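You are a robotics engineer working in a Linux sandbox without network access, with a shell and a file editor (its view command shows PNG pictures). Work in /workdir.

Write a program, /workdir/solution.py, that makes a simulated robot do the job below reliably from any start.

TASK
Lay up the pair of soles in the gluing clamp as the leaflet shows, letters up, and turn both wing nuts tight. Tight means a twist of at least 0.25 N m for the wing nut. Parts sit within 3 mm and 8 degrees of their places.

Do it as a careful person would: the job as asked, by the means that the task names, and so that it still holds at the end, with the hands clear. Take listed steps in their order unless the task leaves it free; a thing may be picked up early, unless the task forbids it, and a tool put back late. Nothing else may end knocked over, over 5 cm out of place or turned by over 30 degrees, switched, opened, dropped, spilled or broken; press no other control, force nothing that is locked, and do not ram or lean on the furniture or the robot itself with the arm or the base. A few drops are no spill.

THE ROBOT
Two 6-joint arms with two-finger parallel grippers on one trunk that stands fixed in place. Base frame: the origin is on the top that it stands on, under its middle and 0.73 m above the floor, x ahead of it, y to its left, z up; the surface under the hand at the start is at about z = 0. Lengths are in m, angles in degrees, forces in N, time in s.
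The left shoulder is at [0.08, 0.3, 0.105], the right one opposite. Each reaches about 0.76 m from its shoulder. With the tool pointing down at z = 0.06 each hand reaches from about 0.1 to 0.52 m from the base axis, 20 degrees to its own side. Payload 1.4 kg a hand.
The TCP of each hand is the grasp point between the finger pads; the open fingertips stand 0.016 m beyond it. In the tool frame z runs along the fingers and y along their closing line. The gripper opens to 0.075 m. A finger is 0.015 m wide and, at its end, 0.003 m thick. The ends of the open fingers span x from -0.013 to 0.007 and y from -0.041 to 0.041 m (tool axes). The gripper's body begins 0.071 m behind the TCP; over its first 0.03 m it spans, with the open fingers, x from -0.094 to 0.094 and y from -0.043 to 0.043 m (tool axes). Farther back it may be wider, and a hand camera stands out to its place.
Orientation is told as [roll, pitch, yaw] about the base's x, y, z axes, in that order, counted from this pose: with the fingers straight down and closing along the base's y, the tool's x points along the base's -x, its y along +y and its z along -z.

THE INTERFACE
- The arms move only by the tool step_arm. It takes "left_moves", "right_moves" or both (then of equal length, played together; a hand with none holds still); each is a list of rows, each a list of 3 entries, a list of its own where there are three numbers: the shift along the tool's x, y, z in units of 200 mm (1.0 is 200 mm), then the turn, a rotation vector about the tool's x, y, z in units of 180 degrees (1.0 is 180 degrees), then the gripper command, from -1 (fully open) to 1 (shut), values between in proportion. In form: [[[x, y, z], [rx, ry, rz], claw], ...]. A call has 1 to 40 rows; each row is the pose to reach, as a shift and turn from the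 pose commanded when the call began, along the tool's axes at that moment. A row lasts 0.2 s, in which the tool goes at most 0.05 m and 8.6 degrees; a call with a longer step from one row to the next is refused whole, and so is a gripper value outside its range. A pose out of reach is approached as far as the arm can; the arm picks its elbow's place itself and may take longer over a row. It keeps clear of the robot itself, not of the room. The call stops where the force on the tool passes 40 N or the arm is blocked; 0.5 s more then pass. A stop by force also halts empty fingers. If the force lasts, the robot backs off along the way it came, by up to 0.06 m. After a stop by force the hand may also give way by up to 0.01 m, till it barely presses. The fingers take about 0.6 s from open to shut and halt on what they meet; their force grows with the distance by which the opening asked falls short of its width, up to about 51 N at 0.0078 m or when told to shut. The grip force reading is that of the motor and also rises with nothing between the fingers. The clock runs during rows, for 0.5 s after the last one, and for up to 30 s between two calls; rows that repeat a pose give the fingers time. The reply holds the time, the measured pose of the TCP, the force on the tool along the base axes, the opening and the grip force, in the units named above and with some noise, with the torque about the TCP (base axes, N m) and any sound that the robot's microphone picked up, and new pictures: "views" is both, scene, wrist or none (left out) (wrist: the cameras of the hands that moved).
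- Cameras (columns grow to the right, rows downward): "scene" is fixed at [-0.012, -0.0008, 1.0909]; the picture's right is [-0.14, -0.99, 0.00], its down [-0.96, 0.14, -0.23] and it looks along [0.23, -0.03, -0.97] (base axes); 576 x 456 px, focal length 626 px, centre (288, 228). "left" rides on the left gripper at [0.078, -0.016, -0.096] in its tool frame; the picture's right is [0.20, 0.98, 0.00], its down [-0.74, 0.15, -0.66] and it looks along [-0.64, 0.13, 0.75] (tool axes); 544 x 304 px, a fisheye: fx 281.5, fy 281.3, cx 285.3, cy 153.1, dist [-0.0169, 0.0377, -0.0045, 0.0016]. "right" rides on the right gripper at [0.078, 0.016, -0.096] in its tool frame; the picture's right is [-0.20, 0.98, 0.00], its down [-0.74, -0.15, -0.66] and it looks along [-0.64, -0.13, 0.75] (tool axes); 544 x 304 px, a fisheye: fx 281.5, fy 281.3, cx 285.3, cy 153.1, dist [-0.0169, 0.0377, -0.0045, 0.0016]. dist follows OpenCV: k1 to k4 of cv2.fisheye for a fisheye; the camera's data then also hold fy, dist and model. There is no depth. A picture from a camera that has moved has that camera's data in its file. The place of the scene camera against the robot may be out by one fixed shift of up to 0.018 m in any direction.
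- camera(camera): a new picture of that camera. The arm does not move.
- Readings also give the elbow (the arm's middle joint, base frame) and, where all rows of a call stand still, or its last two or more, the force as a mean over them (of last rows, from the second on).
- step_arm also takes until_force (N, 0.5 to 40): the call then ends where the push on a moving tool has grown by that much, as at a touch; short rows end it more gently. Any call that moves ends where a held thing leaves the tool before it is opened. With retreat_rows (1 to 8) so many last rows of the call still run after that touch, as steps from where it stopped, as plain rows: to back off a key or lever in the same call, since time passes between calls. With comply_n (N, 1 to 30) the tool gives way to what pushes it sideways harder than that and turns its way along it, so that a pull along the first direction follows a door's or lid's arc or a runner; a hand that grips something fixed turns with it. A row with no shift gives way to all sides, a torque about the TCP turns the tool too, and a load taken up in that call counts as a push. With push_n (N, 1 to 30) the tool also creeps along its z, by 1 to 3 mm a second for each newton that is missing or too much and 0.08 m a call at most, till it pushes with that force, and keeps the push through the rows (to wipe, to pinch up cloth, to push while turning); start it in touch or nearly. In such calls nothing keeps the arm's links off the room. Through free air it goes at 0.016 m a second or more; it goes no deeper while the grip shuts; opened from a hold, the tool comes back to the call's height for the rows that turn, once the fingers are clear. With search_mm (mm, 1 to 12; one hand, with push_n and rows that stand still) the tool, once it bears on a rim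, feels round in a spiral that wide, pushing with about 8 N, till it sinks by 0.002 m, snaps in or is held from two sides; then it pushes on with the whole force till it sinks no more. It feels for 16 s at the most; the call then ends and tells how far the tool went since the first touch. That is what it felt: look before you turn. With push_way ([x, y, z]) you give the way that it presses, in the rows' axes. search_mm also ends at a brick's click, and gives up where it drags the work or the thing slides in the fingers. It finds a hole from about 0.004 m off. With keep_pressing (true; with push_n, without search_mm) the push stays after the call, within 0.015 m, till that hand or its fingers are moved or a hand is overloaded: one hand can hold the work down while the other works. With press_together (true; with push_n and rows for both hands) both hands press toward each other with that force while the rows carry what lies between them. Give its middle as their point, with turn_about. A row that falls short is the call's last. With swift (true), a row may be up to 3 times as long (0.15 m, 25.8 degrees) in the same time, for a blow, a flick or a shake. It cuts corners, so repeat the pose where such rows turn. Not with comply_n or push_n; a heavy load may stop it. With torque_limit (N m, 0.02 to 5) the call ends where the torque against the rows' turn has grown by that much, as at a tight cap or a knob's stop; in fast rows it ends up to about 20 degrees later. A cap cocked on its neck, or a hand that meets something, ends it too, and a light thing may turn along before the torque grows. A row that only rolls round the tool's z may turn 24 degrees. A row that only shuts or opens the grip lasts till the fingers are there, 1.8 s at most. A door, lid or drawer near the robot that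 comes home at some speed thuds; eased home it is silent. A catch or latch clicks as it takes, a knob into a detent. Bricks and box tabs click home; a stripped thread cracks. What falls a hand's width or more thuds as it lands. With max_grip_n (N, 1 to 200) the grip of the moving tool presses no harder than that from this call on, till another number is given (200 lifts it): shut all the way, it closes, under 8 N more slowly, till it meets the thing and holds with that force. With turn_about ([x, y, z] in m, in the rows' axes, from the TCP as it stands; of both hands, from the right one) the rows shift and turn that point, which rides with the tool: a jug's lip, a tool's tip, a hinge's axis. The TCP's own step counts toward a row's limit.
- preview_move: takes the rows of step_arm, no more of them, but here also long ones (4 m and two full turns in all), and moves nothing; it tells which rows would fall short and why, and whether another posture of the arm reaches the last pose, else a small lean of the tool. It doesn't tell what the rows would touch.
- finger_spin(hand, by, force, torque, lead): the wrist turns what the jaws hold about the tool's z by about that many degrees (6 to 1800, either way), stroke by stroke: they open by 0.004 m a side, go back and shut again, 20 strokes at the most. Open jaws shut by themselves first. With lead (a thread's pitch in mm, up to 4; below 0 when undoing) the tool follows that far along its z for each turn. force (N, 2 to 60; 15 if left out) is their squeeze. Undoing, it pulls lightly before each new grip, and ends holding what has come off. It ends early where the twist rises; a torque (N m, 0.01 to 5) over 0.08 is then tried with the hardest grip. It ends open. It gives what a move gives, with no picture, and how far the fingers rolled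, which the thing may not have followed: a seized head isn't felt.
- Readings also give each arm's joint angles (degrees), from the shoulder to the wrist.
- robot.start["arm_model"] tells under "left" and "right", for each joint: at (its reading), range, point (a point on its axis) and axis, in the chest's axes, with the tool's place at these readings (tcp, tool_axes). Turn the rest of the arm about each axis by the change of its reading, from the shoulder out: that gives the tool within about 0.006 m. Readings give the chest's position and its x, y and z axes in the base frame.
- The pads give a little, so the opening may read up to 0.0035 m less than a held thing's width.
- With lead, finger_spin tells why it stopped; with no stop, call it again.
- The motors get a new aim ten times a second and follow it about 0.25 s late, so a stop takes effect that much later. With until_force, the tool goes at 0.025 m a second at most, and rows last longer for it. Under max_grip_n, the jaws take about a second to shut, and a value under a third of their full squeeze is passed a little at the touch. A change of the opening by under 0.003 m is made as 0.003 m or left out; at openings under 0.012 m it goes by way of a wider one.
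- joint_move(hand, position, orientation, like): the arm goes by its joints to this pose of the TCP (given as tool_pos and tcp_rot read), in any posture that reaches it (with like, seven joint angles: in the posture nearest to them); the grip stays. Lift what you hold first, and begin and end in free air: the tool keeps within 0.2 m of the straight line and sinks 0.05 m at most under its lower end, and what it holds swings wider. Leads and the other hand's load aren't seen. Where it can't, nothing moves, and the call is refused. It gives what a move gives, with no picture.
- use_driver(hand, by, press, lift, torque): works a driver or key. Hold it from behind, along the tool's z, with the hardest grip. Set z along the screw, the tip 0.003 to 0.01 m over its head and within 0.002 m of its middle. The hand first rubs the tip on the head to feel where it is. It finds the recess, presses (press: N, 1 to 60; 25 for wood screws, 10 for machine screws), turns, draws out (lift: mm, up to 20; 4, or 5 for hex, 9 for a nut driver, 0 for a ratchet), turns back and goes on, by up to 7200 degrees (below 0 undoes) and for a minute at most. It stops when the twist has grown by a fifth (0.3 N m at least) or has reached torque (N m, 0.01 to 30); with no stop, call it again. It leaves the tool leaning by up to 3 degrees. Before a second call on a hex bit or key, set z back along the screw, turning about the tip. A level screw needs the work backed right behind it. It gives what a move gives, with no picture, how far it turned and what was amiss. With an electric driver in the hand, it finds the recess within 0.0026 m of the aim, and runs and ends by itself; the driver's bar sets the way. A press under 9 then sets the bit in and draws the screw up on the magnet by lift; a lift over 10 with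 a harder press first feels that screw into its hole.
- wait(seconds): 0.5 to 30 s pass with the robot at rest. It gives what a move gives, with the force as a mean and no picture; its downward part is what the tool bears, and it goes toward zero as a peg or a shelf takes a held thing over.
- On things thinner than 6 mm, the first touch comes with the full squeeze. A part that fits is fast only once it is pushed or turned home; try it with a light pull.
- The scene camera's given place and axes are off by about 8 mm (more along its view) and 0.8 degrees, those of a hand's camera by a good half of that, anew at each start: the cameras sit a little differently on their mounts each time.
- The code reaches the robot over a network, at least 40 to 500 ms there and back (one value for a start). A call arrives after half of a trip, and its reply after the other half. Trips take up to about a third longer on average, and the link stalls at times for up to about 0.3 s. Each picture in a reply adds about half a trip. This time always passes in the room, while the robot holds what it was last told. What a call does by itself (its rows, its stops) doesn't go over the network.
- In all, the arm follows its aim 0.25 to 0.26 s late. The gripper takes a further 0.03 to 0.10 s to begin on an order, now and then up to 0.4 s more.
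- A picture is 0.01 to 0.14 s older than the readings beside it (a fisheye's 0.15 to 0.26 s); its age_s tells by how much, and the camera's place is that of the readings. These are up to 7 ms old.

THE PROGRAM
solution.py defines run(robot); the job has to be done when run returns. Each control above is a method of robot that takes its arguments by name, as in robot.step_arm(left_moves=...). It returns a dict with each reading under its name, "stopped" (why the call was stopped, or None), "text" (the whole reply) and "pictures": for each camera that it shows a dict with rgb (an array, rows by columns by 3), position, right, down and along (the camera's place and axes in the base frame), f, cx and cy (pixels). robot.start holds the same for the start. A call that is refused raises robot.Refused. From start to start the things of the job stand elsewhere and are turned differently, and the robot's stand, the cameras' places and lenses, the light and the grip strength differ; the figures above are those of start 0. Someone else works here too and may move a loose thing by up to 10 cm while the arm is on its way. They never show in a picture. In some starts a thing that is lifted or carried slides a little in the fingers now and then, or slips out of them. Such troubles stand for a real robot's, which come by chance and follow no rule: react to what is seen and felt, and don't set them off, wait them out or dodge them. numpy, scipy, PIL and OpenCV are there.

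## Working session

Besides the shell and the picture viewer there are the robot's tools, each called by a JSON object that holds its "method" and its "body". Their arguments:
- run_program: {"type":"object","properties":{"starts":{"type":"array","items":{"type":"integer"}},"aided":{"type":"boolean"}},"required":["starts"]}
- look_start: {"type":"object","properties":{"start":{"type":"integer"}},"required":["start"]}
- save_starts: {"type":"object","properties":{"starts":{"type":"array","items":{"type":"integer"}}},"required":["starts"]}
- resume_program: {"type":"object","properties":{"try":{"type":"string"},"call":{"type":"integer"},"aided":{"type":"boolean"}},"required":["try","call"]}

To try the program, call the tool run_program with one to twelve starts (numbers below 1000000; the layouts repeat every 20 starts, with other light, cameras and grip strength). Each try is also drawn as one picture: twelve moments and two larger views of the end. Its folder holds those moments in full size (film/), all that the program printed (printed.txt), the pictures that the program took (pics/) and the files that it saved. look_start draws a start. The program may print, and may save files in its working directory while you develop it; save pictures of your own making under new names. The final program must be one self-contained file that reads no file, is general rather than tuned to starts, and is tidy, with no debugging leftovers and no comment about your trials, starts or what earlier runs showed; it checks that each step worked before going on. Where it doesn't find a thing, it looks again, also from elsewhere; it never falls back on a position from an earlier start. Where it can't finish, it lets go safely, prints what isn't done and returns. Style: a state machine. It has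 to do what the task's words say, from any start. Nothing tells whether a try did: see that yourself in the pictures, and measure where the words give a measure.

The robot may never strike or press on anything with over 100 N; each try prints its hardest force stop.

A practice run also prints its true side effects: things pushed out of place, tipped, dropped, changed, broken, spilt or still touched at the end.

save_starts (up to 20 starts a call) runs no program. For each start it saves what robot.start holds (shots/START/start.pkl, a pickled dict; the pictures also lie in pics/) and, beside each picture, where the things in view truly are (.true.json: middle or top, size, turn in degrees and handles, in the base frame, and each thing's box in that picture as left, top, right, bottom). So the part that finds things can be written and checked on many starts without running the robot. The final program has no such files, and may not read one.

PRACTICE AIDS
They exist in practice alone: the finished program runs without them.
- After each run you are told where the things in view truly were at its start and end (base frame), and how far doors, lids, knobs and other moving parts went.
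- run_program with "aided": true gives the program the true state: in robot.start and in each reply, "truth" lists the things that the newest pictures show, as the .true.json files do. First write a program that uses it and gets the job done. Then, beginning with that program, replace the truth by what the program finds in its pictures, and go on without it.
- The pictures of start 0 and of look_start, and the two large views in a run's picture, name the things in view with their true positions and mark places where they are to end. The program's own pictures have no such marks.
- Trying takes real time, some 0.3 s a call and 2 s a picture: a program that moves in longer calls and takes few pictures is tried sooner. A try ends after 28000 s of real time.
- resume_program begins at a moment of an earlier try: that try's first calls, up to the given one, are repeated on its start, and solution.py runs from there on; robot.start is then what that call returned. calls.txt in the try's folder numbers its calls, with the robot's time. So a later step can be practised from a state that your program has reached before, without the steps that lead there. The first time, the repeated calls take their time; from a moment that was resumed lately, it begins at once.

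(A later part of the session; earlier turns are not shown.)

```bash
cd /workdir; cat src/e_plan.py src/f_rig.py
```

```text
# ---------------------------------------------------------------- planning

def furniture(board):
    """The leaflet's easel behind the board, the camera's pole and the feet of the arms."""
    easel = np.array([(0, 0), (0.2, 0), (0.2, 0.275)]) + (BOARD_SIZE[0] / 2 + 5 * MM, 0)
    solids = [(Prism([easel], -0.24, 0.24, "paper", step=1), board.pose @ turn(0, 90))]
    for middle, radius, high in (((0, 0), 0.055, 0.08), ((0, 0), 0.025, 1.0),
                                 ((0.06, 0.3), 0.05, 0.15), ((0.06, -0.3), 0.05, 0.15)):
        solids.append((Prism([circle(radius, middle)], 0, high, "paper"), np.eye(4)))
    return solids


class Relief:
    """How high things stand at each place of the table."""

    CELL, CORNER, CELLS = 2 * MM, np.array([-0.1, -0.8]), np.array([450, 800])

    def __init__(self, solids):
        heights, far = np.zeros(self.CELLS, np.float32), 50.0
        for prism, pose in solids:
            corners = carry(pose, list(itertools.product(*prism.box.T)))
            low, high = self.cells(corners.min(0)), self.cells(corners.max(0)) + 1
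            cells = np.mgrid[low[0]:high[0], low[1]:high[1]].reshape(2, -1).T
            eye = np.r_[corners.mean(0)[:2], far]
            rays = np.c_[cells * self.CELL + self.CORNER, np.zeros(len(cells))] - eye
            near, reach, _ = prism.hit(carry(inverse(pose), eye), rays @ pose[:3, :3])
            met = tuple(cells[near].T)
            heights[met] = np.maximum(heights[met], far * (1 - reach))
        self.maps = {0: heights}

    def cells(self, points):
        return np.clip(((points[..., :2] - self.CORNER) / self.CELL + 0.5).astype(int), 0, self.CELLS - 1)

    def under(self, points, margin=0.0):
        """The greatest height within a margin round each point."""
        radius = int(round(margin / self.CELL))
        if radius not in self.maps:
            disc = cv2.getStructuringElement(cv2.MORPH_ELLIPSE, (2 * radius + 1,) * 2)
            self.maps[radius] = cv2.dilate(self.maps[0], disc)
        cells = self.cells(points)
        return self.maps[radius][cells[..., 0], cells[..., 1]]

    def gap(self, poses, points, margin):
        """For each pose, how far the points that it carries stay above everything."""
        points = carry_all(poses, points)
        return (points[..., 2] - self.under(points, margin)).min(1)


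def gripper_points(opening, step):
    """Points on the fingers, the gripper's body, its camera and the wrist, in the tool frame."""
    finger = np.vstack([np.linspace(a, b, int(length(b - a) / step) + 2) for piece in FINGER_PIECES
                        for a, b in itertools.combinations(FINGER[piece], 2)])
    first = np.unique(np.round(finger / step * 1.5), axis=0, return_index=True)[1]
    finger = np.vstack([FINGER, finger[first]]) + [0, opening / 2, 0]
    body = np.mgrid[-0.094:0.094:13j, -0.043:0.043:7j, -0.071:-0.071:1j].reshape(3, -1).T
    upper = np.vstack([np.mgrid[-0.094:0.108:4j, -0.045:0.045:2j, -0.09:-0.13:2j].reshape(3, -1).T,
                       np.mgrid[-0.09:0:2j, -0.045:0.045:2j, -0.18:-0.23:2j].reshape(3, -1).T])
    return np.vstack([finger, finger * [1, -1, 1], body, upper])


class Grasp:
    """The tool's pose in a part's frame, the width that it meets and how awkward it is."""

    def __init__(self, pose, width, cost, final=True):
        self.pose, self.width, self.cost, self.final = pose, width, cost, final
        self.opening = width + 10 * MM


def pinch(x, y, height, yaw, pitch):
    """The tool from above, with the lowest corner of its fingertips at a height."""
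    return tool_at((x, y, height + 6 * MM * abs(np.sin(pitch * RAD))), yaw, pitch) @ shift(z=-TIP)


def grasps(part):
    flips, pitches = (0, 180), (0, -10, 10, -20, 20, -30, 30)
    if part.kind == "washer":
        return [Grasp(pinch(0, 0, 2 * MM, yaw, pitch), 22 * MM, abs(pitch) / 8)
                for yaw in range(0, 360, 30) for pitch in pitches]
    if part.kind == "bar":
        return [Grasp(pinch(x, 0, 2 * MM, yaw, pitch), 20 * MM, abs(pitch) / 8 + abs(x) * 100, final=x == 0)
                for x in (0, -35 * MM, 35 * MM) for yaw in flips for pitch in pitches]
    if part.kind == "nut":
        hub = [Grasp(pinch(0, 0, 2.5 * MM, yaw, pitch), 2 * HUB_RADIUS, abs(pitch) / 8, final=pitch == 0)
               for yaw in flips for pitch in pitches]
        tips = [Grasp(shift(z=16 * MM) @ turn(0, angle) @ tool_at((0, 0, TIP - 4.5 * MM), 90 + yaw),
                      49 * MM, 2, final=False) for angle in (-90, -55, 55, 90) for yaw in flips]
        ends = [Grasp(shift(z=6.5 * MM) @ turn(0, angle) @ pinch(0, 0, -6 * MM, yaw, pitch) @ shift(x=2 * MM),
                      13 * MM, 2 + abs(pitch) / 8, final=False)
                for angle in (-90, 90) for yaw in flips for pitch in (0, -15, 15)]
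        return hub + tips + ends
    height = 3 * MM if part.kind == "pad" else 2 * MM
    return [Grasp(pinch(x * MM, y * MM * part.side, height, yaw + slant * part.side, pitch), 51 * MM,
                  abs(pitch) / 8 + abs(x + 24) / 12 + yaw / 180)
            for x, y, slant in ((-30, 2.6, 4.8), (-24, 3.1, 4.8), (-18, 3.6, 4))
            for yaw in flips for pitch in pitches]


class Leg:
    """One carry: which hand takes the part how, where it lets go, and how the part then rests."""

    def __init__(self, hand, grasp, target, rest=None):
        self.hand, self.grasp, self.target = hand, grasp, target
        self.final = rest is None
        self.rest = target if self.final else rest


class Planner:
    """Finds the fewest and easiest carries that bring a part to one of its goal poses."""

    LEG, SPARE, LIFT = 12.0, 2.5, 20 * MM

    def __init__(self, hands, estimate, board, part):
        self.filter, self.board, self.part = estimate, board, part
        self.relief = Relief(estimate.solids([part]))
        self.options = [(hand, grasp) for hand in hands for grasp in grasps(part)]

    def costs(self, poses, moves, margins, step, options=None):
        """For each option and pose of the part: the cost of holding it there and through the moves."""
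        table, shapes = np.full((len(self.options), len(poses)), np.inf), {}
        for row, (hand, grasp) in enumerate(self.options):
            if options is not None and not options[row]:
                continue
            if grasp.opening not in shapes:
                shapes[grasp.opening] = gripper_points(grasp.opening, step)
            tools = poses @ grasp.pose
            room = np.min([hand.room(tools)] + [hand.room(move @ tools) for move in moves], axis=0)
            able = np.flatnonzero(room > self.SPARE)
            cost = grasp.cost / 2 + 0.4 * np.maximum(9 - room[able], 0)
            for margin, price in margins:
                cost += np.where(self.relief.gap(tools[able], shapes[grasp.opening], margin) < 0.5 * MM, price, 0)
            table[row, able] = cost
        return table

    def spots(self):
        """Free, firm places on the board: poses to let go in, poses of rest, and which rest each gives."""
        board = self.board.pose
        rests = [(np.eye(4), [np.eye(4)])]
        if self.part.kind == "nut":
            lying = shift(z=HUB_RADIUS) @ turn(0, 90) @ shift(z=-HUB_TOP)
            tipped = [shift(y=y) @ turn(0, -np.sign(y) * 15) @ shift(y=-y) for y in (-HUB_RADIUS, HUB_RADIUS)]
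            rests = [(np.eye(4), [np.eye(4)] + tipped), (lying, [lying]), (lying @ turn(2, 180), [lying @ turn(2, 180)])]
        grid = [BOARD_SIZE[axis] * np.linspace(-0.44, 0.44, count) for axis, count in enumerate((13, 31))]
        places = list(itertools.product(*grid)) + [(BATTEN_X.mean(), y) for y in BATTEN_Y]
        turns = np.array([turn(2, yaw) for yaw in range(0, 360, 30)])
        frames = (np.array([board @ shift(*place) for place in places])[:, None] @ turns).reshape(-1, 4, 4)
        ground, things = Relief(self.board.solids()), Relief(self.filter.solids([self.part, self.board]))
        targets, settled, owners = [], [], []
        for rest, releases in rests:
            sole = carry(rest, self.part.points)
            points = carry_all(frames, sole)
            top = ground.under(points, 8 * MM).max(1)
            borne = ground.under(points) > top[:, None] - MM
            bridged = np.all([borne[:, (x * sole[:, 0] > 30 * MM) & (y * sole[:, 1] > 4 * MM)].any(1)
                              for x in (1, -1) for y in (1, -1)], axis=0)
            level = ground.under(points * [1, 1, 0] + 0.4 * (points - frames[:, None, :3, 3])).min(1) > top - MM
            firm = (level & borne.all(1) | bridged & (top > BOARD_Z + 3 * MM)) & (top > BOARD_Z / 2)
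            for index in np.flatnonzero(firm & (things.under(points, 14 * MM).max(1) == 0)):
                frame = shift(z=top[index] - frames[index, 2, 3]) @ frames[index]
                targets += [frame @ release for release in releases]
                owners += [len(settled)] * len(releases)
                settled.append(frame @ rest)
        return np.array(targets), np.array(settled), np.array(owners)

    def plan(self, pose, goals, entry, holder=None):
        """The legs from a pose to a goal, or None; `entry` lists the moves needed at the goal.

        With a holder, a pair of hand and grasp, the part is already in that hand.
        """
        tight, lift = [(0, np.inf), (2 * MM, 8), (4 * MM, 1.5), (8 * MM, 1)], [shift(z=self.LIFT)]
        if holder is None:
            first = self.costs(pose[None], lift, tight, 4 * MM)[:, 0]
        else:
            first = np.r_[0, np.full(len(self.options), np.inf)]
            self.options.insert(0, holder)
        last = self.costs(goals, entry, tight, 4 * MM, [grasp.final for _, grasp in self.options])
        total = first + last.min(1)
        row = total.argmin()
        direct = [Leg(*self.options[row], goals[last[row].argmin()])]
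        if total[row] < self.LEG:
            return direct
        targets, rests, owners = self.spots()
        loose = [(10 * MM, np.inf)]
        put, take = self.costs(targets, lift, loose, 14 * MM), self.costs(rests, lift, loose, 14 * MM)
        detour = 6 * (length(targets[:, :3, 3] - pose[:3, 3]) + length(targets[:, :3, 3] - goals[0, :3, 3]))
        best, least, trail, reached = direct, total[row], [], first
        for _ in range(3):
            arrive = reached[:, None] + put + detour + self.LEG
            carriers, onward = arrive.argmin(0), arrive.min(0) + take[:, owners]
            trail.append((carriers, onward.argmin(1)))
            reached = onward.min(1)
            total = reached + last.min(1)
            row = total.argmin()
            if total[row] < least:
                best, least = [Leg(*self.options[row], goals[last[row].argmin()])], total[row]
                for carriers, spots in trail[::-1]:
                    spot = spots[row]
                    row = carriers[spot]
                    best.insert(0, Leg(*self.options[row], targets[spot], rests[owners[spot]]))
        return best if np.isfinite(least) else None


def within_reach(hand, pose, points, relief, margin, floor):
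    """The pose, leant outward as far as the reach needs and raised to keep its gap above things."""
    bearing = unit(hand.posture(pose)[:2])
    leans = np.array([nudged(pose, np.r_[0, 0, 0, lean * bearing[1], -lean * bearing[0], 0])
                      for lean in np.arange(0, 50, 2.0)])
    lowest = carry_all(leans, points)[..., 2].min(1)
    leans[:, 2, 3] += np.maximum(np.maximum(8 * MM - relief.gap(leans, points, margin), floor - lowest), 0)
    able = np.flatnonzero(hand.room(leans) > 1.5)
    return leans[able[0]] if len(able) else None


def route(hand, start, end, points, relief, floor=0.0):
    """Poses that lead up from the start, across above everything and down to the end, or None."""
    first, last = hand.posture(start), hand.posture(end)
    count = int(max(length((last - first)[:2]) / 0.02, np.abs(last - first)[3:].max() / 7)) + 2
    across = np.array([hand.posed(posture) for posture in np.linspace(first, last, count)])
    for margin in (24 * MM, 12 * MM, 6 * MM):
        lowest = carry_all(across, points)[..., 2].min(1)
        rise = np.maximum(12 * MM - relief.gap(across, points, margin), floor - lowest)
        height = (across[:, 2, 3] + np.maximum(rise, 0)).max()
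        up, down = ([shift(z=z - pose[2, 3]) @ pose for z in np.arange(pose[2, 3] + 0.015, height, 0.015)]
                    for pose in (start, end))
        level = [shift(z=height - pose[2, 3]) @ pose for pose in across]
        poses = [pose if hand.room(pose) > 1.5 else within_reach(hand, pose, points, relief, margin, 0)
                 for pose in up + level + down[::-1]]
        if all(pose is not None for pose in poses):
            return poses + [end]
    return None


# ---------------------------------------------------------------- motion

def line(start, end, stride, swing):
    """Poses from start (left out) to end in even steps."""
    step = between(start, end)
    count = int(max(1, np.ceil(length(step[:3]) / stride), np.ceil(length(step[3:]) / swing)))
    return [nudged(start, step * (k + 1) / count) for k in range(count)]


def above(pose, height):
    return shift(z=height) @ pose


class Rig:
    """Moves the hands to true poses and keeps the filter up with the readings."""

    def __init__(self, robot, hands, estimate):
        self.robot, self.hands, self.filter = robot, hands, estimate
        self.stopped = None

    def play(self, hand, steps, **options):
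        """One call of rows, given as poses in the tool's frame. Tells whether it ran to its end."""
        claw = float(np.clip(1 - 2 * hand.claw / FULL_OPENING, -1, 1))
        steps = [between(np.eye(4), step) for step in steps]
        rows = [[(step[:3] / 0.2).tolist(), (step[3:] / 180).tolist(), claw] for step in steps]
        reply = self.robot.step_arm(**{hand.name + "_moves": rows}, **options)
        for each in self.hands:
            before = each.joints
            each.read(reply)
            if np.abs(each.joints - before).max() > 0.3:
                self.filter.travelled(each, each.joints - before)
        self.stopped = reply["stopped"]
        return not self.stopped

    def move(self, hand, poses, stride=0.03, swing=8.0, **options):
        """Lead the tool through true poses."""
        aims = [hand.reading]
        for pose in poses:
            joints = np.clip(hand.joints_for(pose), JOINT_LOW + 0.5, JOINT_HIGH - 0.5)
            aims += line(aims[-1], hand.chain(joints)[0], stride, swing)
        aims.append(aims[-1])
        return all(self.play(hand, [inverse(aims[first]) @ aim for aim in aims[first + 1:first + 41]], **options)
                   for first in range(0, len(aims) - 1, 40))

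    def settle(self, hand, pose, tolerance=0.7 * MM):
        """Work the tool onto a pose against the friction of the joints."""
        for _ in range(3):
            error = between(hand.pose, pose)
            if length(error[:3]) < tolerance and length(error[3:]) < 0.6:
                break
            self.move(hand, [pose], stride=5 * MM)

    def press(self, hand, force, rows, **options):
        """Let the tool creep straight down till it pushes with a force."""
        return self.play(hand, [np.eye(4)] * rows, push_n=force, push_way=(-hand.pose[2, :3]).tolist(), **options)

    def jaws(self, hand, opening, force=200):
        hand.claw = min(opening, FULL_OPENING)
        self.play(hand, [np.eye(4)] * 2, max_grip_n=force)

    def look(self, hand):
        return View(hand, self.robot.camera(camera=hand.name)["pictures"][hand.name])
```

```bash
cd /workdir; cat src/g_job.py; cat dev/xp.py dev/rp.py dev/replay.py
```

```text
# ---------------------------------------------------------------- the job

class Seat:
    """A place in the clamp, in the bed's frame, and the part that has been put there."""

    def __init__(self, name, kind, side, pose, clear):
        self.name, self.kind, self.side, self.pose = name, kind, side, pose
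        self.rise = clear - pose[2, 3]
        self.part = None

    def goals(self, bed):
        """The poses in which a part fits here."""
        step = {"bar": 180, "washer": 30, "nut": 10}.get(self.kind, 360)
        return np.array([bed.pose @ self.pose @ turn(2, yaw) for yaw in range(0, 360, step)])

    def entry(self, bed):
        """The moves that a hand needs room for when it holds a part at the seat."""
        axis = bed.pose @ self.pose
        turns = (-60, -120, -180) if self.kind == "nut" else ()
        return [shift(z=self.rise)] + [axis @ turn(2, yaw) @ inverse(axis) for yaw in turns]


def seats():
    """The leaflet's steps in their order."""
    steps, level = [], PLATE
    for kind in ("outsole", "midsole", "footbed", "pad"):
        steps += [Seat(f"{name} {kind}", kind, side, shift(0, side * SOLE_Y, level), PIN_TOP + 4 * MM)
                  for name, side in (("left", 1), ("right", -1))]
        level += THICKNESS[kind]
    level -= GROOVE_DEPTH
    for kind, height in (("bar", level), ("washer", level + THICKNESS["bar"]), ("nut", STUD_TOP - LEAD_IN)):
        steps += [Seat(f"{name} {kind}", kind, 0, flat(x, 0, height, 90), STUD_TOP + 4 * MM)
                  for name, x in (("toe", STUD_X), ("heel", -STUD_X))]
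    return steps


def doubt(across, up, lean, yaw):
    """Standard deviations of a pose, from millimetres and degrees."""
    return np.array([across * MM, across * MM, up * MM, lean, lean, yaw])


def note(*words):
    print(*words, flush=True)


class Job:
    """The state machine. Each state is a method that returns the next state."""

    SQUEEZE, TRIES = {"midsole": 16, "footbed": 16}, 14

    def __init__(self, robot):
        self.hands = [Hand(1, robot.start), Hand(-1, robot.start)]
        self.bed, self.board, self.seats = Body("bed", "bed"), Body("board", "board"), seats()
        self.parts = [Body(seat.name if seat.side else seat.kind, seat.kind, seat.side) for seat in self.seats]
        self.filter = Filter(self.hands, [self.bed, self.board] + self.parts)
        self.rig = Rig(robot, self.hands, self.filter)
        self.seat = self.part = self.leg = None
        self.tries = 0

    def run(self):
        state = self.survey
        while state is not None:
            state = state()

    # ------------------------------------------------------------ getting about

    def shape(self, hand):
        """Points of the gripper and of what it holds, in the tool frame."""
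        points = gripper_points(hand.width, 10 * MM)
        return points if hand.held is None else np.vstack([points, carry(hand.held.local, hand.held.points)])

    def relief(self):
        return Relief(self.filter.solids([hand.held for hand in self.hands]))

    def go(self, hand, pose, floor=0.0):
        """Take a hand over everything to a pose, with the other hand out of the way."""
        other = self.hands[hand is self.hands[0]]
        if other.side * other.pose[1, 3] < 0.4 and other.side * pose[1, 3] > other.side * other.pose[1, 3] - 0.5:
            self.park(other)
        poses = route(hand, hand.pose, pose, self.shape(hand), self.relief(), floor)
        return poses is not None and self.rig.move(hand, poses)

    def park(self, hand):
        pose = tool_at((0.26, 0.47 * hand.side, 0.14), 0)
        poses = route(hand, hand.pose, pose, self.shape(hand), self.relief(), BOARD_Z + STUD_TOP + 10 * MM)
        self.rig.move(hand, poses or [above(hand.pose, 0.05), pose])

    def hover(self, hand, pose, height):
        """A pose within reach at a height over another."""
        raised = within_reach(hand, above(pose, height), self.shape(hand), self.relief(), 4 * MM, 0)
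        return above(pose, height) if raised is None else raised

    # ------------------------------------------------------------ looking

    def look(self, hand):
        """A new picture, with the hand's errors brought up to date from the clamp and the board."""
        view = self.rig.look(hand)
        self.filter.loosen(self.bed, doubt(0.1, 0, 0, 0.04))
        laid = [seat.part for seat in self.seats if seat.part is not None and seat.part.kind != "nut"]
        view.anchored = self.filter.observe(view, [self.bed] + laid[-6:] + [self.board], 0.45)
        return view

    def measure(self, view, body, *doubts):
        """Fit a body to a view, with ever wider doubt about it till it fits well."""
        start, best = self.filter.state(), (0.0, None)
        for sigmas in doubts:
            self.filter.restore(start)
            self.filter.loosen(body, sigmas)
            share = self.filter.observe(view, [body], 0.45)
            if share > best[0] + 0.05:
                best = share, self.filter.state()
            if share > 0.78:
                break
        self.filter.restore(best[1] if best[0] >= 0.45 else start)
        return best[0] >= 0.45

    def measure_resting(self, view, part):
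        lean = 6 if part.kind == "nut" and tilt(part.pose) > 30 else 0.2
        return self.measure(view, part, doubt(2, 0.2, lean, 3), doubt(6, 0.3, lean, 6), doubt(5, 3, 4 + lean, 6))

    def measure_held(self, view, part):
        return self.measure(view, part, np.array([0.7 * MM, 0.3 * MM, 0.2 * MM, 0.3, 0.7, 0.7]),
                            np.array([4 * MM, 0.7 * MM, 1.5 * MM, 1.5, 6, 3]))

    # ------------------------------------------------------------ states

    def survey(self):
        raise NotImplementedError

    def choose(self):
        """Take up the leaflet's next step."""
        self.seat = next((seat for seat in self.seats if seat.part is None), None)
        if self.seat is None:
            return self.retighten
        laid = [seat.part for seat in self.seats]
        free = [part for part in self.parts if (part.kind, part.side) == (self.seat.kind, self.seat.side)
                and part not in laid]
        goal = (self.bed.pose @ self.seat.pose)[:3, 3]
        self.part = min(free, key=lambda part: np.inf if part.local is None else length(part.pose[:3, 3] - goal))
        self.tries = 0
        note("Step:", self.seat.name)
        return self.plan

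    def plan(self):
        """Decide on the next carry of the part."""
        self.tries += 1
        if self.tries > self.TRIES:
            return self.give_up
        if self.part.local is None:
            return self.search
        planner = Planner(self.hands, self.filter, self.board, self.part)
        holder = None
        if self.part.parent in self.hands:
            hand, grasp = self.part.parent, self.leg.grasp
            holder = hand, Grasp(inverse(self.part.local), grasp.width, 0, grasp.final and self.leg.final)
        legs = planner.plan(self.part.pose, self.seat.goals(self.bed), self.seat.entry(self.bed), holder)
        if legs is None:
            note("No way found to carry the", self.part.name)
            return self.give_up if holder else self.search
        self.leg = legs[0]
        return self.carry if holder else self.approach

    def approach(self):
        """Bring the open hand over the part and find the part exactly."""
        hand, grasp, part = self.leg.hand, self.leg.grasp, self.part
        planned = part.pose
        hand.claw = grasp.opening + 12 * MM
        if not self.go(hand, self.hover(hand, planned @ grasp.pose, 0.055), self.floor(hand, planned)):
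            return self.plan
        if not self.measure_resting(self.look(hand), part):
            return self.search
        change = between(planned, part.pose)
        if length(change[:3]) > 8 * MM or length(change[3:]) > 7:
            return self.plan
        return self.grip

    def floor(self, hand, pose):
        """Long ways lead over the height of the studs, wherever the clamp may have been put meanwhile."""
        return BOARD_Z + STUD_TOP + 10 * MM if length((hand.pose - pose)[:2, 3]) > 0.1 else 0.0

    def grip(self):
        """Close on the part, lift it and see how it sits in the fingers."""
        hand, grasp, part, rig = self.leg.hand, self.leg.grasp, self.part, self.rig
        top = carry(part.pose, part.points)[:, 2].max()
        hand.claw = grasp.opening
        tool = part.pose @ grasp.pose
        rig.move(hand, [above(tool, min(top - carry(tool, (0, 0, TIP))[2] + 7 * MM, Planner.LIFT))], stride=0.012)
        if not self.measure_resting(self.look(hand), part):
            return self.search
        tool = part.pose @ grasp.pose
        rig.move(hand, [above(tool, 5 * MM)], stride=5 * MM)
        rig.move(hand, [tool], stride=3 * MM)
        rig.settle(hand, tool, 1.0 * MM)
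        if length((hand.pose - tool)[:3, 3]) < 3 * MM:
            rig.jaws(hand, 0, self.SQUEEZE.get(part.kind, 30))
        if not 0.75 * grasp.width - 1.5 * MM < hand.width < grasp.width + 3.5 * MM:
            note("The fingers did not close well on the", part.name)
            rig.jaws(hand, grasp.opening)
            rig.move(hand, [above(hand.pose, Planner.LIFT)], stride=0.01)
            return self.plan
        seated = inverse(hand.pose) @ part.pose
        seated[1, 3] += (inverse(grasp.pose) - seated)[1, 3]
        self.filter.put(part, hand, hand.pose @ seated, np.array([MM, 0.6 * MM, 0.6 * MM, 0.7, 1.5, 1.5]))
        hand.held = part
        rig.move(hand, [above(hand.pose, Planner.LIFT)], stride=6 * MM)
        if self.holding():
            self.measure_held(rig.look(hand), part)
        return self.carry

    def holding(self):
        return self.leg.hand.width > 0.6 * self.leg.grasp.width

    def target(self, height=0.0):
        """The tool's pose that holds the part at a height over where it is to be let go."""
        goal = self.leg.target
        if self.leg.final:
            goals = self.seat.goals(self.bed)
            goal = goals[np.einsum("nij,ij->n", goals[:, :3, :3], goal[:3, :3]).argmax()]
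        return above(goal, height) @ inverse(self.part.local)

    def carry(self):
        """Take the part over its place and line it up there."""
        hand, rise = self.leg.hand, self.seat.rise if self.leg.final else 8 * MM
        if not self.holding():
            return self.dropped
        if min(hand.room(self.target()), hand.room(self.target(rise))) < 0.8:
            return self.plan
        arrived = self.go(hand, self.hover(hand, self.target(), rise + 8 * MM))
        for height in (4 * MM, 0):
            if not self.holding():
                return self.dropped
            if not arrived:
                return self.plan
            view = self.look(hand)
            if self.leg.final and view.anchored < 0.45:
                return self.search
            self.measure_held(view, self.part)
            arrived = self.rig.move(hand, [self.target(rise + height)], stride=5 * MM)
        return self.insert if self.leg.final else self.set_down

    def lower(self, start, end, stage):
        """Lower the held part in stages; tells whether nothing held it up."""
        hand = self.leg.hand
        for height in np.linspace(start, end, int(np.ceil((start - end) / stage)) + 1)[1:]:
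            self.rig.move(hand, [self.target(height)], stride=3 * MM)
            if (hand.pose - self.target(height))[2, 3] > 3 * MM or not self.holding():
                return False
        return True

    def set_down(self):
        """Put the part down on the board, to be taken anew."""
        self.lower(8 * MM, -0.5 * MM, 5 * MM)
        if not self.holding():
            return self.dropped
        self.let_go(None, self.leg.rest, 0.045)
        return self.plan

    def let_go(self, parent, pose, height):
        hand = self.leg.hand
        self.rig.jaws(hand, self.leg.grasp.opening - 2 * MM)
        self.filter.put(self.part, parent, pose, doubt(1.5, 0.4, 0.3, 1.5))
        hand.held = None
        self.rig.move(hand, [above(hand.pose, Planner.LIFT), self.hover(hand, hand.pose, height)], stride=8 * MM)

    def insert(self):
        """Lower the part between the pins or onto the stud."""
        hand, seat, part, rig = self.leg.hand, self.seat, self.part, self.rig
        rig.move(hand, [self.target(seat.rise - 2.5 * MM)], stride=3 * MM)
        entered = self.lower(seat.rise - 2.5 * MM, max(seat.rise - 11 * MM, -MM), 9 * MM)
        if not entered and not seat.side and self.holding():
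            rig.press(hand, 8, 4, search_mm=4)
        if entered or not seat.side:
            self.lower((hand.pose - self.target())[2, 3], -1.5 * MM, 12 * MM)
        if not self.holding():
            return self.dropped
        self.measure_held(self.look(hand), part)
        if not self.sits(inverse(self.bed.pose) @ part.pose, 2.5 * MM):
            note("The", part.name, "did not go down into its place")
            rig.move(hand, [above(hand.pose, (self.target(seat.rise) - hand.pose)[2, 3])], stride=5 * MM)
            return self.plan
        if part.kind == "nut":
            return self.run_down
        self.let_go(self.bed, self.bed.pose @ seat.pose @ turn(2, heading(inverse(self.bed.pose @ seat.pose) @ part.pose)),
                    max(seat.rise, 0.045))
        return self.check

    def sits(self, pose, allowance):
        """Whether a pose in the bed's frame is that of the current seat."""
        error = inverse(self.seat.pose) @ pose
        period = {"bar": 180, "washer": 1, "nut": 1}.get(self.seat.kind, 360)
        heights = carry(error, self.part.points)[:, 2] - self.part.points[:, 2]
        return (length(error[:2, 3]) < allowance and np.abs(heights).max() < allowance + MM
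                and abs(wrap(heading(error), period)) < 4)

    def check(self):
        """See that the part lies in its place."""
        if not self.measure_resting(self.look(self.leg.hand), self.part):
            return self.search
        if not self.sits(self.part.local, 2.5 * MM):
            note("The", self.part.name, "lies out of place")
            return self.plan
        self.seat.part = self.part
        return self.choose

    def dropped(self):
        note("The", self.part.name, "slipped out of the fingers")
        self.leg.hand.held = self.part.parent = self.part.local = None
        return self.search

    def search(self):
        return self.give_up

    def run_down(self):
        return None

    def retighten(self):
        return None

    def give_up(self):
        note("Not done:", ", ".join(seat.name for seat in self.seats if seat.part is None))


def run(robot):
    Job(robot).run()
import sys; sys.path.insert(0,'/workdir/dev')
from truth import *
import sol,time,traceback
LOG=[];FITS=[]
TR=[]
def tprint(*a):
    if not TR: TR.append(open('trace.txt','w'))
    print('[%d]'%(len(LOG)-1),*a,flush=True,file=TR[0])
def _note(*a):
    tprint('##',*a)
    if a[0]!='Step:': print('[%d]'%(len(LOG)-1),*a)
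sol.note=_note
class Rec:
    def __init__(s,r): s.r=r; s.start=r.start; s.Refused=r.Refused; LOG.append(('start',{},r.start));s.truth={}
    def __getattr__(s,n):
        def f(**k):
            o=getattr(s.r,n)(**k);LOG.append((n,k,o))
            if o.get('stopped'): tprint('STOP',o['stopped'])
            elif 'out of reach' in o['text'] or 'would meet' in o['text']: tprint('TEXT',o['text'].split('\n')[-1])
            if 'sound' in o: tprint('SOUND',o['sound'])
            return o
        return f
def snapshot(job):
    F=job.filter
    return dict(errors=[h.errors.copy() for h in job.hands],joints=[h.joints.copy() for h in job.hands],width=[h.width for h in job.hands],gain=[h.gain for h in job.hands],cov=F.covariance.astype(np.float32),
      bodies=[(None if b.parent is None else 'bed' if b.parent is job.bed else b.parent.name,None if b.local is None else b.local.copy()) for b in F.bodies],
      seats=[None if s.part is None else job.parts.index(s.part) for s in job.seats])
def instrument(job):
    F=job.filter;obs=F.observe
    def observe(view,bodies,needed=.5):
        snap=snapshot(job);b=bodies[0];p0=b.pose;c0=view.camera;view.edges=None
        q=obs(view,bodies,needed);d=between(inverse(c0)@p0,inverse(view.camera)@b.pose)
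        FITS.append(dict(call=len(LOG)-1,hand=view.hand.name,bodies=[F.bodies.index(x) for x in bodies],q=q,before=snap,after=snapshot(job)))
        t='%s q%.2f n%d d%.1fmm %.1fdeg'%(b.name,q,0 if view.edges is None else len(view.edges.points),length(d[:3])*1e3,length(d[3:]))
        if b is not job.bed:
            t+=' '+fmt(b.pose)
            if job.seat and b.parent is not None: t+=' seat'+fmt(inverse(job.bed.pose@job.seat.pose)@b.pose)
        tprint(' fit',t);return q
    F.observe=observe
    def run(state=None):
        state=state or job.survey;t0=time.time()
        while state is not None:
            name=state.__name__;state=state()
            if name=='plan' and job.leg and state.__name__ in('approach','carry'):
                l=job.leg;tprint('leg',l.hand.name,'final' if l.final else 'relay','grasp',fmt(l.grasp.pose@DOWN),'to',fmt(l.target))
            elif name=='grip': tprint('grip width %.1f'%(job.leg.hand.width*1e3),'inhand',job.part.parent in job.hands and fmt(inverse(job.part.local)@DOWN))
            elif name not in('approach','choose','carry'): tprint(name,'->',state and state.__name__)
        tprint('wall %.0fs'%(time.time()-t0))
    job.run=run
def save():
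    for n,k,o in LOG:
        if 'pictures' in o and n=='start': o['pictures'].pop('scene',None)
    pickle.dump(LOG,open('log.pkl','wb'));pickle.dump(FITS,open('fits.pkl','wb'))
def aided_survey(job,truth):
    B=bodies_of(truth);free=list(job.filter.bodies);F=job.filter
    for b,p in B:
        m=[x for x in free if (x.kind,x.side)==(b.kind,b.side)][0];free.remove(m)
        F.put(m,None,p,doubt(1,.2,.05,.5) if m in(job.bed,job.board) else doubt(3,.3,.2,2))
    F.furniture=furniture(job.board)
    for h in job.hands:
        for x,y,yaw,pitch in ((.39,.30,0,-8),(.24,.32,0,0),(.24,.14,-20,0),(.38,.14,-20,-15),(.26,.10,-90,0))+(((.24,.48,10,0),(.38,.46,10,-12)) if h.side<0 else ()):
            T=tool_at((x,y*h.side,.135),yaw*h.side,pitch)
            job.go(h,job.hover(h,T,0));v=job.look(h);F.observe_fingers(v)
    return job.choose
def main(robot,patch=None):
    r=Rec(robot);job=Job(r);instrument(job)
    try:
        if patch: patch(job,r)
        job.run()
    except Exception: traceback.print_exc()
    finally: save()
from truth import *
from replay import crop,wire,sheet
import glob
class Dummy:
    def __init__(s,start): s.start=start
class Run:
    def __init__(s,name):
        s.dir=glob.glob('/workdir/runs/%s*'%name)[0]
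        s.L=pickle.load(open(s.dir+'/log.pkl','rb'));s.FITS=pickle.load(open(s.dir+'/fits.pkl','rb'))
        s.job=Job(Dummy(s.L[0][2]))
    def restore(s,snap):
        j=s.job;F=j.filter
        for h,e,q,w,g in zip(j.hands,snap['errors'],snap['joints'],snap['width'],snap['gain']): h.errors,h.joints,h.width,h.gain,h.held=e.copy(),q,w,g,None
        par={None:None,'bed':j.bed,'left':j.hands[0],'right':j.hands[1]}
        for b,(p,l) in zip(F.bodies,snap['bodies']):
            b.parent,b.local=par[p],l
            if b.parent in j.hands: b.parent.held=b
        F.covariance=snap['cov'].astype(float);F.covariance+=1e-12*np.eye(F.size)
        for st,i in zip(j.seats,snap['seats']): st.part=None if i is None else j.parts[i]
        if j.board.local is not None: F.furniture=furniture(j.board)
    def view(s,call,when='after',k=-1):
        f=[f for f in s.FITS if f['call']==call][k];s.restore(f[when]);s.f=f
        h=s.job.hands[f['hand']=='right'];return View(h,s.L[call][2]['pictures'][h.name])
    def calls(s): return sorted({f['call'] for f in s.FITS})
def topview(v,frame,z,lo,hi,res=.0004,gain=1.5):
    xs=np.arange(hi[0],lo[0],-res);ys=np.arange(hi[1],lo[1],-res);G=np.stack([*np.meshgrid(xs,ys,indexing='ij'),np.full((len(xs),len(ys)),z)],-1)
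    im=pick_up(v.image,v.project(v.camera,carry(frame,G)))
    im=np.clip(im*gain,0,255).astype(np.uint8)
    for x in np.arange(np.ceil(lo[0]*100),hi[0]*100): 
        r=int((hi[0]-x/100)/res);cv2.line(im,(0,r),(6,r),(255,255,0));cv2.putText(im,'%d'%(x*10),(8,r+3),0,.3,(255,255,0))
    for y in np.arange(np.ceil(lo[1]*100),hi[1]*100):
        c=int((hi[1]-y/100)/res);cv2.line(im,(c,0),(c,6),(255,255,0))
        if y%2==0: cv2.putText(im,'%d'%(y*10),(c-10,16),0,.3,(255,255,0))
    return im
def overlay(r,call,scale=2):
    v=r.view(call);es=[]
    for f in [f for f in r.FITS if f['call']==call]:
        B=[r.job.filter.bodies[i] for i in f['bodies']]
        if any(b.local is None for b in B): continue
        e=body_edges(v,B,r.job.filter.solids(B))
        if len(e.points)==0: continue
        e.match(3);o,w=e.nearest(np.zeros(len(e.points)),1);e.fits=(w>0)&(abs(o)<1);es.append(e)
    return draw(v,es,scale)
from viz import *
def replay(run, bodies_fn=None, stop=None):
    """yield (idx, view) with hands updated from the log"""
    L=pickle.load(open(run+'/log.pkl','rb'))
    start=L[0][2]
    H=[Hand(1,start),Hand(-1,start)]
    return L,start,H
def crop(view,P,half=40,scale=8,gain=1.6,lines=()):
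    cam=view.camera;c=view.project(cam,np.array([P]))[0];x0,y0=int(c[0])-half,int(c[1])-half*2//3
    M=np.float32([[scale,0,-(x0)*scale+ (scale-1)/2],[0,scale,-(y0)*scale+(scale-1)/2]])
    im=cv2.warpAffine(np.clip(view.image*gain,0,255).astype(np.uint8),M,(2*half*scale,half*4//3*scale),flags=cv2.INTER_CUBIC)
    for pts in lines:
        q=view.project(cam,pts)@M[:,:2].T+M[:,2]
        cv2.polylines(im,[np.int32(q*16)],True,(255,0,255),1,cv2.LINE_AA,4)
    return im
def wire(body):
    out=[]
    for p,T in body.solids():
        for r in p.rings:
            for z in (p.low,p.high): out.append(carry(T,np.c_[r,np.full(len(r),z)]))
    return out
def sheet(run,idx=None,cols=3,scale=1.0,gain=1.4):
    L=pickle.load(open(run+'/log.pkl','rb'))
    pics=[(i,list(o['pictures'].values())[0]) for i,(n,k,o) in enumerate(L) if i and o.get('pictures')]
    if isinstance(idx,slice): pics=pics[idx]
    elif idx is not None: pics=[p for p in pics if p[0] in idx]
    mont([np.clip(p['rgb']*gain,0,255).astype(np.uint8) for i,p in pics],cols,scale=scale,labels=[i for i,_ in pics])
```

```bash
cd /workdir; cat dev/truth.py dev/viz.py dev/mont.py dev/tplan.py dev/build.py; ls shots/0 shots/0/pics; cat shots/4/pics/*scene*.true.json | head -c 5000
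```

```text
from viz import *
import json,glob
def layout(s):
    out=[]
    for f in sorted(glob.glob(f'/workdir/shots/{s}/pics/*.true.json')):
        d=json.load(open(f)); d=d if isinstance(d,list) else d.get('things',d.get('truth'))
        for t in d:
            if not any(t['name']==o['name'] and np.allclose(t['centre'],o['centre'],atol=.003) for o in out): out.append(t)
    return out
KIND={'outsole':'outsole','midsole':'midsole','footbed':'footbed','pad':'pad','bar':'bar','washer':'washer','nut':'nut','clamp bed':'bed','board':'board'}
def kind_of(t):
    k=[v for n,v in KIND.items() if t['name'].endswith(n)]
    if not k: return None,0
    return k[0],(1 if 'left' in t['name'] else -1 if 'right' in t['name'] else 0)
def pose_of(t):
    k,side=kind_of(t);c=t['centre'];z=t['foot_top_z'][0]
    if k=='bed': return flat(c[0],c[1],.01,t['yaw']+90)
    if k=='board': return flat(c[0],c[1],0,t['yaw']+90)
    if k=='nut' and t['tilt']>45: return flat(*c[:2],.0185,t['yaw'])@turn(0,90)@shift(z=-.0115)
    return flat(c[0],c[1],z,t['yaw'])
def bodies_of(T):
    out=[]
    for t in T:
        k,side=kind_of(t)
        if k: out.append((Body(k,k,side),pose_of(t)))
    if not any(b.kind=='board' for b,_ in out):
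        c=[t for t in T if t['name']=='black left outsole'][0]['centre'];out.append((Body('board','board'),flat(c[0]+.052,c[1]-.174,0,0)))
    return out
import sys; sys.path.insert(0,'/workdir/dev')
import pickle
from sol import *
from mont import mont
np.set_printoptions(precision=3,suppress=True,linewidth=200)
def draw(view,edges_list,scale=2,gain=1.5):
    im=cv2.resize(np.clip(view.image*gain,0,255).astype(np.uint8),None,fx=scale,fy=scale,interpolation=cv2.INTER_CUBIC)
    for e in edges_list:
        for p,ok in zip(e.pixels,getattr(e,'fits',np.ones(len(e.pixels),bool))):
            cv2.circle(im,tuple(np.int32(((p+0.5)*scale-0.5)*16)),16,(0,255,0) if ok else (255,0,255),-1,cv2.LINE_AA,4)
    return im
def fmt(T): return '(%.1f %.1f %.1f | yaw %.1f tilt %.1f)'%(*(T[:3,3]*1000),heading(T),tilt(T))
import sys,pickle,cv2,numpy as np
def mont(ims,cols,out='/workdir/tmp/a.png',scale=1,labels=None):
    ims=[np.ascontiguousarray(i) for i in ims]
    if scale!=1: ims=[cv2.resize(i,None,fx=scale,fy=scale,interpolation=cv2.INTER_CUBIC if scale>1 else cv2.INTER_AREA) for i in ims]
    if labels is not None:
        ims=[i.copy() for i in ims]
        for i,l in zip(ims,labels): cv2.putText(i,str(l),(4,16),cv2.FONT_HERSHEY_SIMPLEX,0.5,(255,255,0),1)
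    h=max(i.shape[0] for i in ims);w=max(i.shape[1] for i in ims)
    ims=[np.pad(i,((0,h-i.shape[0]),(0,w-i.shape[1]),(0,0))) for i in ims]
    while len(ims)%cols: ims.append(np.zeros_like(ims[0]))
    cv2.imwrite(out,np.vstack([np.hstack(ims[i:i+cols]) for i in range(0,len(ims),cols)])[...,::-1])
if __name__=='__main__':
    L=pickle.load(open(sys.argv[1]+'/log.pkl','rb'));idx=[int(a) for a in sys.argv[4:]]
    mont([L[i]['pictures'][L[i]['side']]['rgb'] for i in idx],int(sys.argv[2]),scale=float(sys.argv[3]),labels=idx)
from truth import *
import time
start=pickle.load(open('/workdir/shots/0/start.pkl','rb'))
def test(s,verbose=False):
    H=[Hand(1,start),Hand(-1,start)];B=bodies_of(layout(s));F=Filter(H,[b for b,_ in B])
    for b,p in B:F.put(b,None,p,[1e-3]*6)
    g=lambda k:[b for b,_ in B if b.kind==k]
    bed,board=g('bed')[0],g('board')[0];F.furniture=furniture(board);used=[];out=[];t0=time.time()
    for seat in seats():
        part=[b for b in g(seat.kind) if b.side==seat.side and b not in used][0];used.append(part)
        P=Planner(H,F,board,part);goals=seat.goals(bed);P.cost=0;legs=P.plan(part.pose,goals,seat.entry(bed))
        if legs is None: out.append(seat.kind[:3]+':NONE');part.local=goals[0];continue
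        txt='';pose=part.pose
        for l in legs:
            pts=np.vstack([gripper_points(l.grasp.width,.008),carry(inverse(l.grasp.pose),part.points)])
            r=route(l.hand,shift(z=.02)@pose@l.grasp.pose,shift(z=seat.rise if l.final else .02)@l.target@l.grasp.pose,pts,P.relief)
            txt+=l.hand.name[0].upper()+'%d'%round(tilt(l.target@l.grasp.pose@DOWN))+('!' if r is None else '')
            if verbose: print(seat.name,l.hand.name,fmt(pose@l.grasp.pose@DOWN),'->',fmt(l.target@l.grasp.pose@DOWN),'grasp',fmt(l.grasp.pose@DOWN),r and '%.0f %.0f'%(max(p[2,3] for p in r)*1000,max(tilt(p@DOWN) for p in r)))
            pose=l.rest
        out.append(seat.kind[:3]+':'+txt);part.local=pose
    print(s,' '.join(out),'%.0fs'%(time.time()-t0),flush=True)
if __name__=='__main__':
    if len(sys.argv)>1: test(int(sys.argv[1]),True)
    else:
        for s in range(20): test(s)
import glob
src=''.join(open(f).read() for f in sorted(glob.glob('/workdir/src/*.py'))).rstrip()+'\n'
open('/workdir/dev/sol.py','w').write(src)
shots/0:
pics
start.pkl

shots/0/pics:
000_left.json
000_left.png
000_left.true.json
000_right.json
000_right.png
000_right.true.json
000_scene.json
000_scene.png
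000_scene.true.json
{"time_s": 0.0, "things": [{"name": "steel clamp bed", "centre": [0.293, -0.116, 0.049], "size": [0.2, 0.2, 0.078], "yaw": -90.0, "tilt": 0, "foot_top_z": [0.01, 0.088], "box": [255, 217, 341, 299]}, {"name": "black left outsole", "centre": [0.291, 0.058, 0.021], "size": [0.165, 0.067, 0.008], "yaw": -3.0, "tilt": 0, "foot_top_z": [0.017, 0.025], "box": [211, 224, 241, 292]}, {"name": "white left midsole", "centre": [0.291, -0.292, 0.022], "size": [0.165, 0.067, 0.01], "yaw": 2.0, "tilt": 0, "foot_top_z": [0.017, 0.027], "box": [358, 223, 384, 292]}, {"name": "pink left footbed", "centre": [0.291, 0.156, 0.021], "size": [0.165, 0.067, 0.008], "yaw": -2.0, "tilt": 0, "foot_top_z": [0.017, 0.025], "box": [170, 224, 200, 292]}, {"name": "left wooden pressure pad", "centre": [0.452, 0.212, 0.019], "size": [0.165, 0.067, 0.017], "yaw": 90.0, "tilt": 0, "foot_top_z": [0.01, 0.027], "box": [135, 179, 198, 207]}, {"name": "black right outsole", "centre": [0.291, -0.485, 0.021], "size": [0.165, 0.067, 0.008], "yaw": 3.0, "tilt": 0, "foot_top_z": [0.017, 0.025], "box": [438, 224, 469, 292]}, {"name": "white right midsole", "centre": [0.291, 0.257, 0.022], "size": [0.165, 0.067, 0.01], "yaw": -2.0, "tilt": 0, "foot_top_z": [0.017, 0.027], "box": [129, 223, 156, 292]}, {"name": "pink right footbed", "centre": [0.291, -0.387, 0.021], "size": [0.165, 0.067, 0.008], "yaw": 2.0, "tilt": 0, "foot_top_z": [0.017, 0.025], "box": [400, 241, 427, 292]}, {"name": "right wooden pressure pad", "centre": [0.48, -0.447, 0.019], "size": [0.165, 0.067, 0.017], "yaw": 136.0, "tilt": 0, "foot_top_z": [0.01, 0.027], "box": [418, 157, 458, 212]}, {"name": "red clamp bar", "centre": [0.48, -0.011, 0.015], "size": [0.17, 0.02, 0.01], "yaw": -90.0, "tilt": 0, "foot_top_z": [0.01, 0.02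], "box": [221, 179, 290, 188]}, {"name": "white nylon washer", "centre": [0.416, -0.294, 0.014], "size": [0.022, 0.022, 0.008], "yaw": -126.0, "tilt": 0, "foot_top_z": [0.01, 0.018], "box": [367, 204, 376, 213]}, {"name": "red clamp bar", "centre": [0.48, -0.221, 0.015], "size": [0.17, 0.02, 0.01], "yaw": -90.0, "tilt": 0, "foot_top_z": [0.01, 0.02], "box": [306, 179, 375, 188]}, {"name": "white nylon washer", "centre": [0.419, -0.1, 0.014], "size": [0.022, 0.022, 0.008], "yaw": 26.0, "tilt": 0, "foot_top_z": [0.01, 0.018], "box": [287, 202, 296, 212]}, {"name": "wing nut", "centre": [0.431, 0.004, 0.022], "size": [0.049, 0.017, 0.023], "yaw": -90.0, "tilt": 0, "foot_top_z": [0.01, 0.033], "box": [239, 198, 259, 206]}, {"name": "wing nut", "centre": [0.431, -0.236, 0.022], "size": [0.049, 0.017, 0.023], "yaw": -90.0, "tilt": 0, "foot_top_z": [0.01, 0.033], "box": [338, 198, 358, 206]}, {"name": "teal work board", "centre": [0.343, -0.116, 0.009], "size": [0.88, 0.33, 0.017], "yaw": -90.0, "tilt": 0, "foot_top_z": [0.0, 0.017], "box": [110, 174, 487, 307]}]}
```

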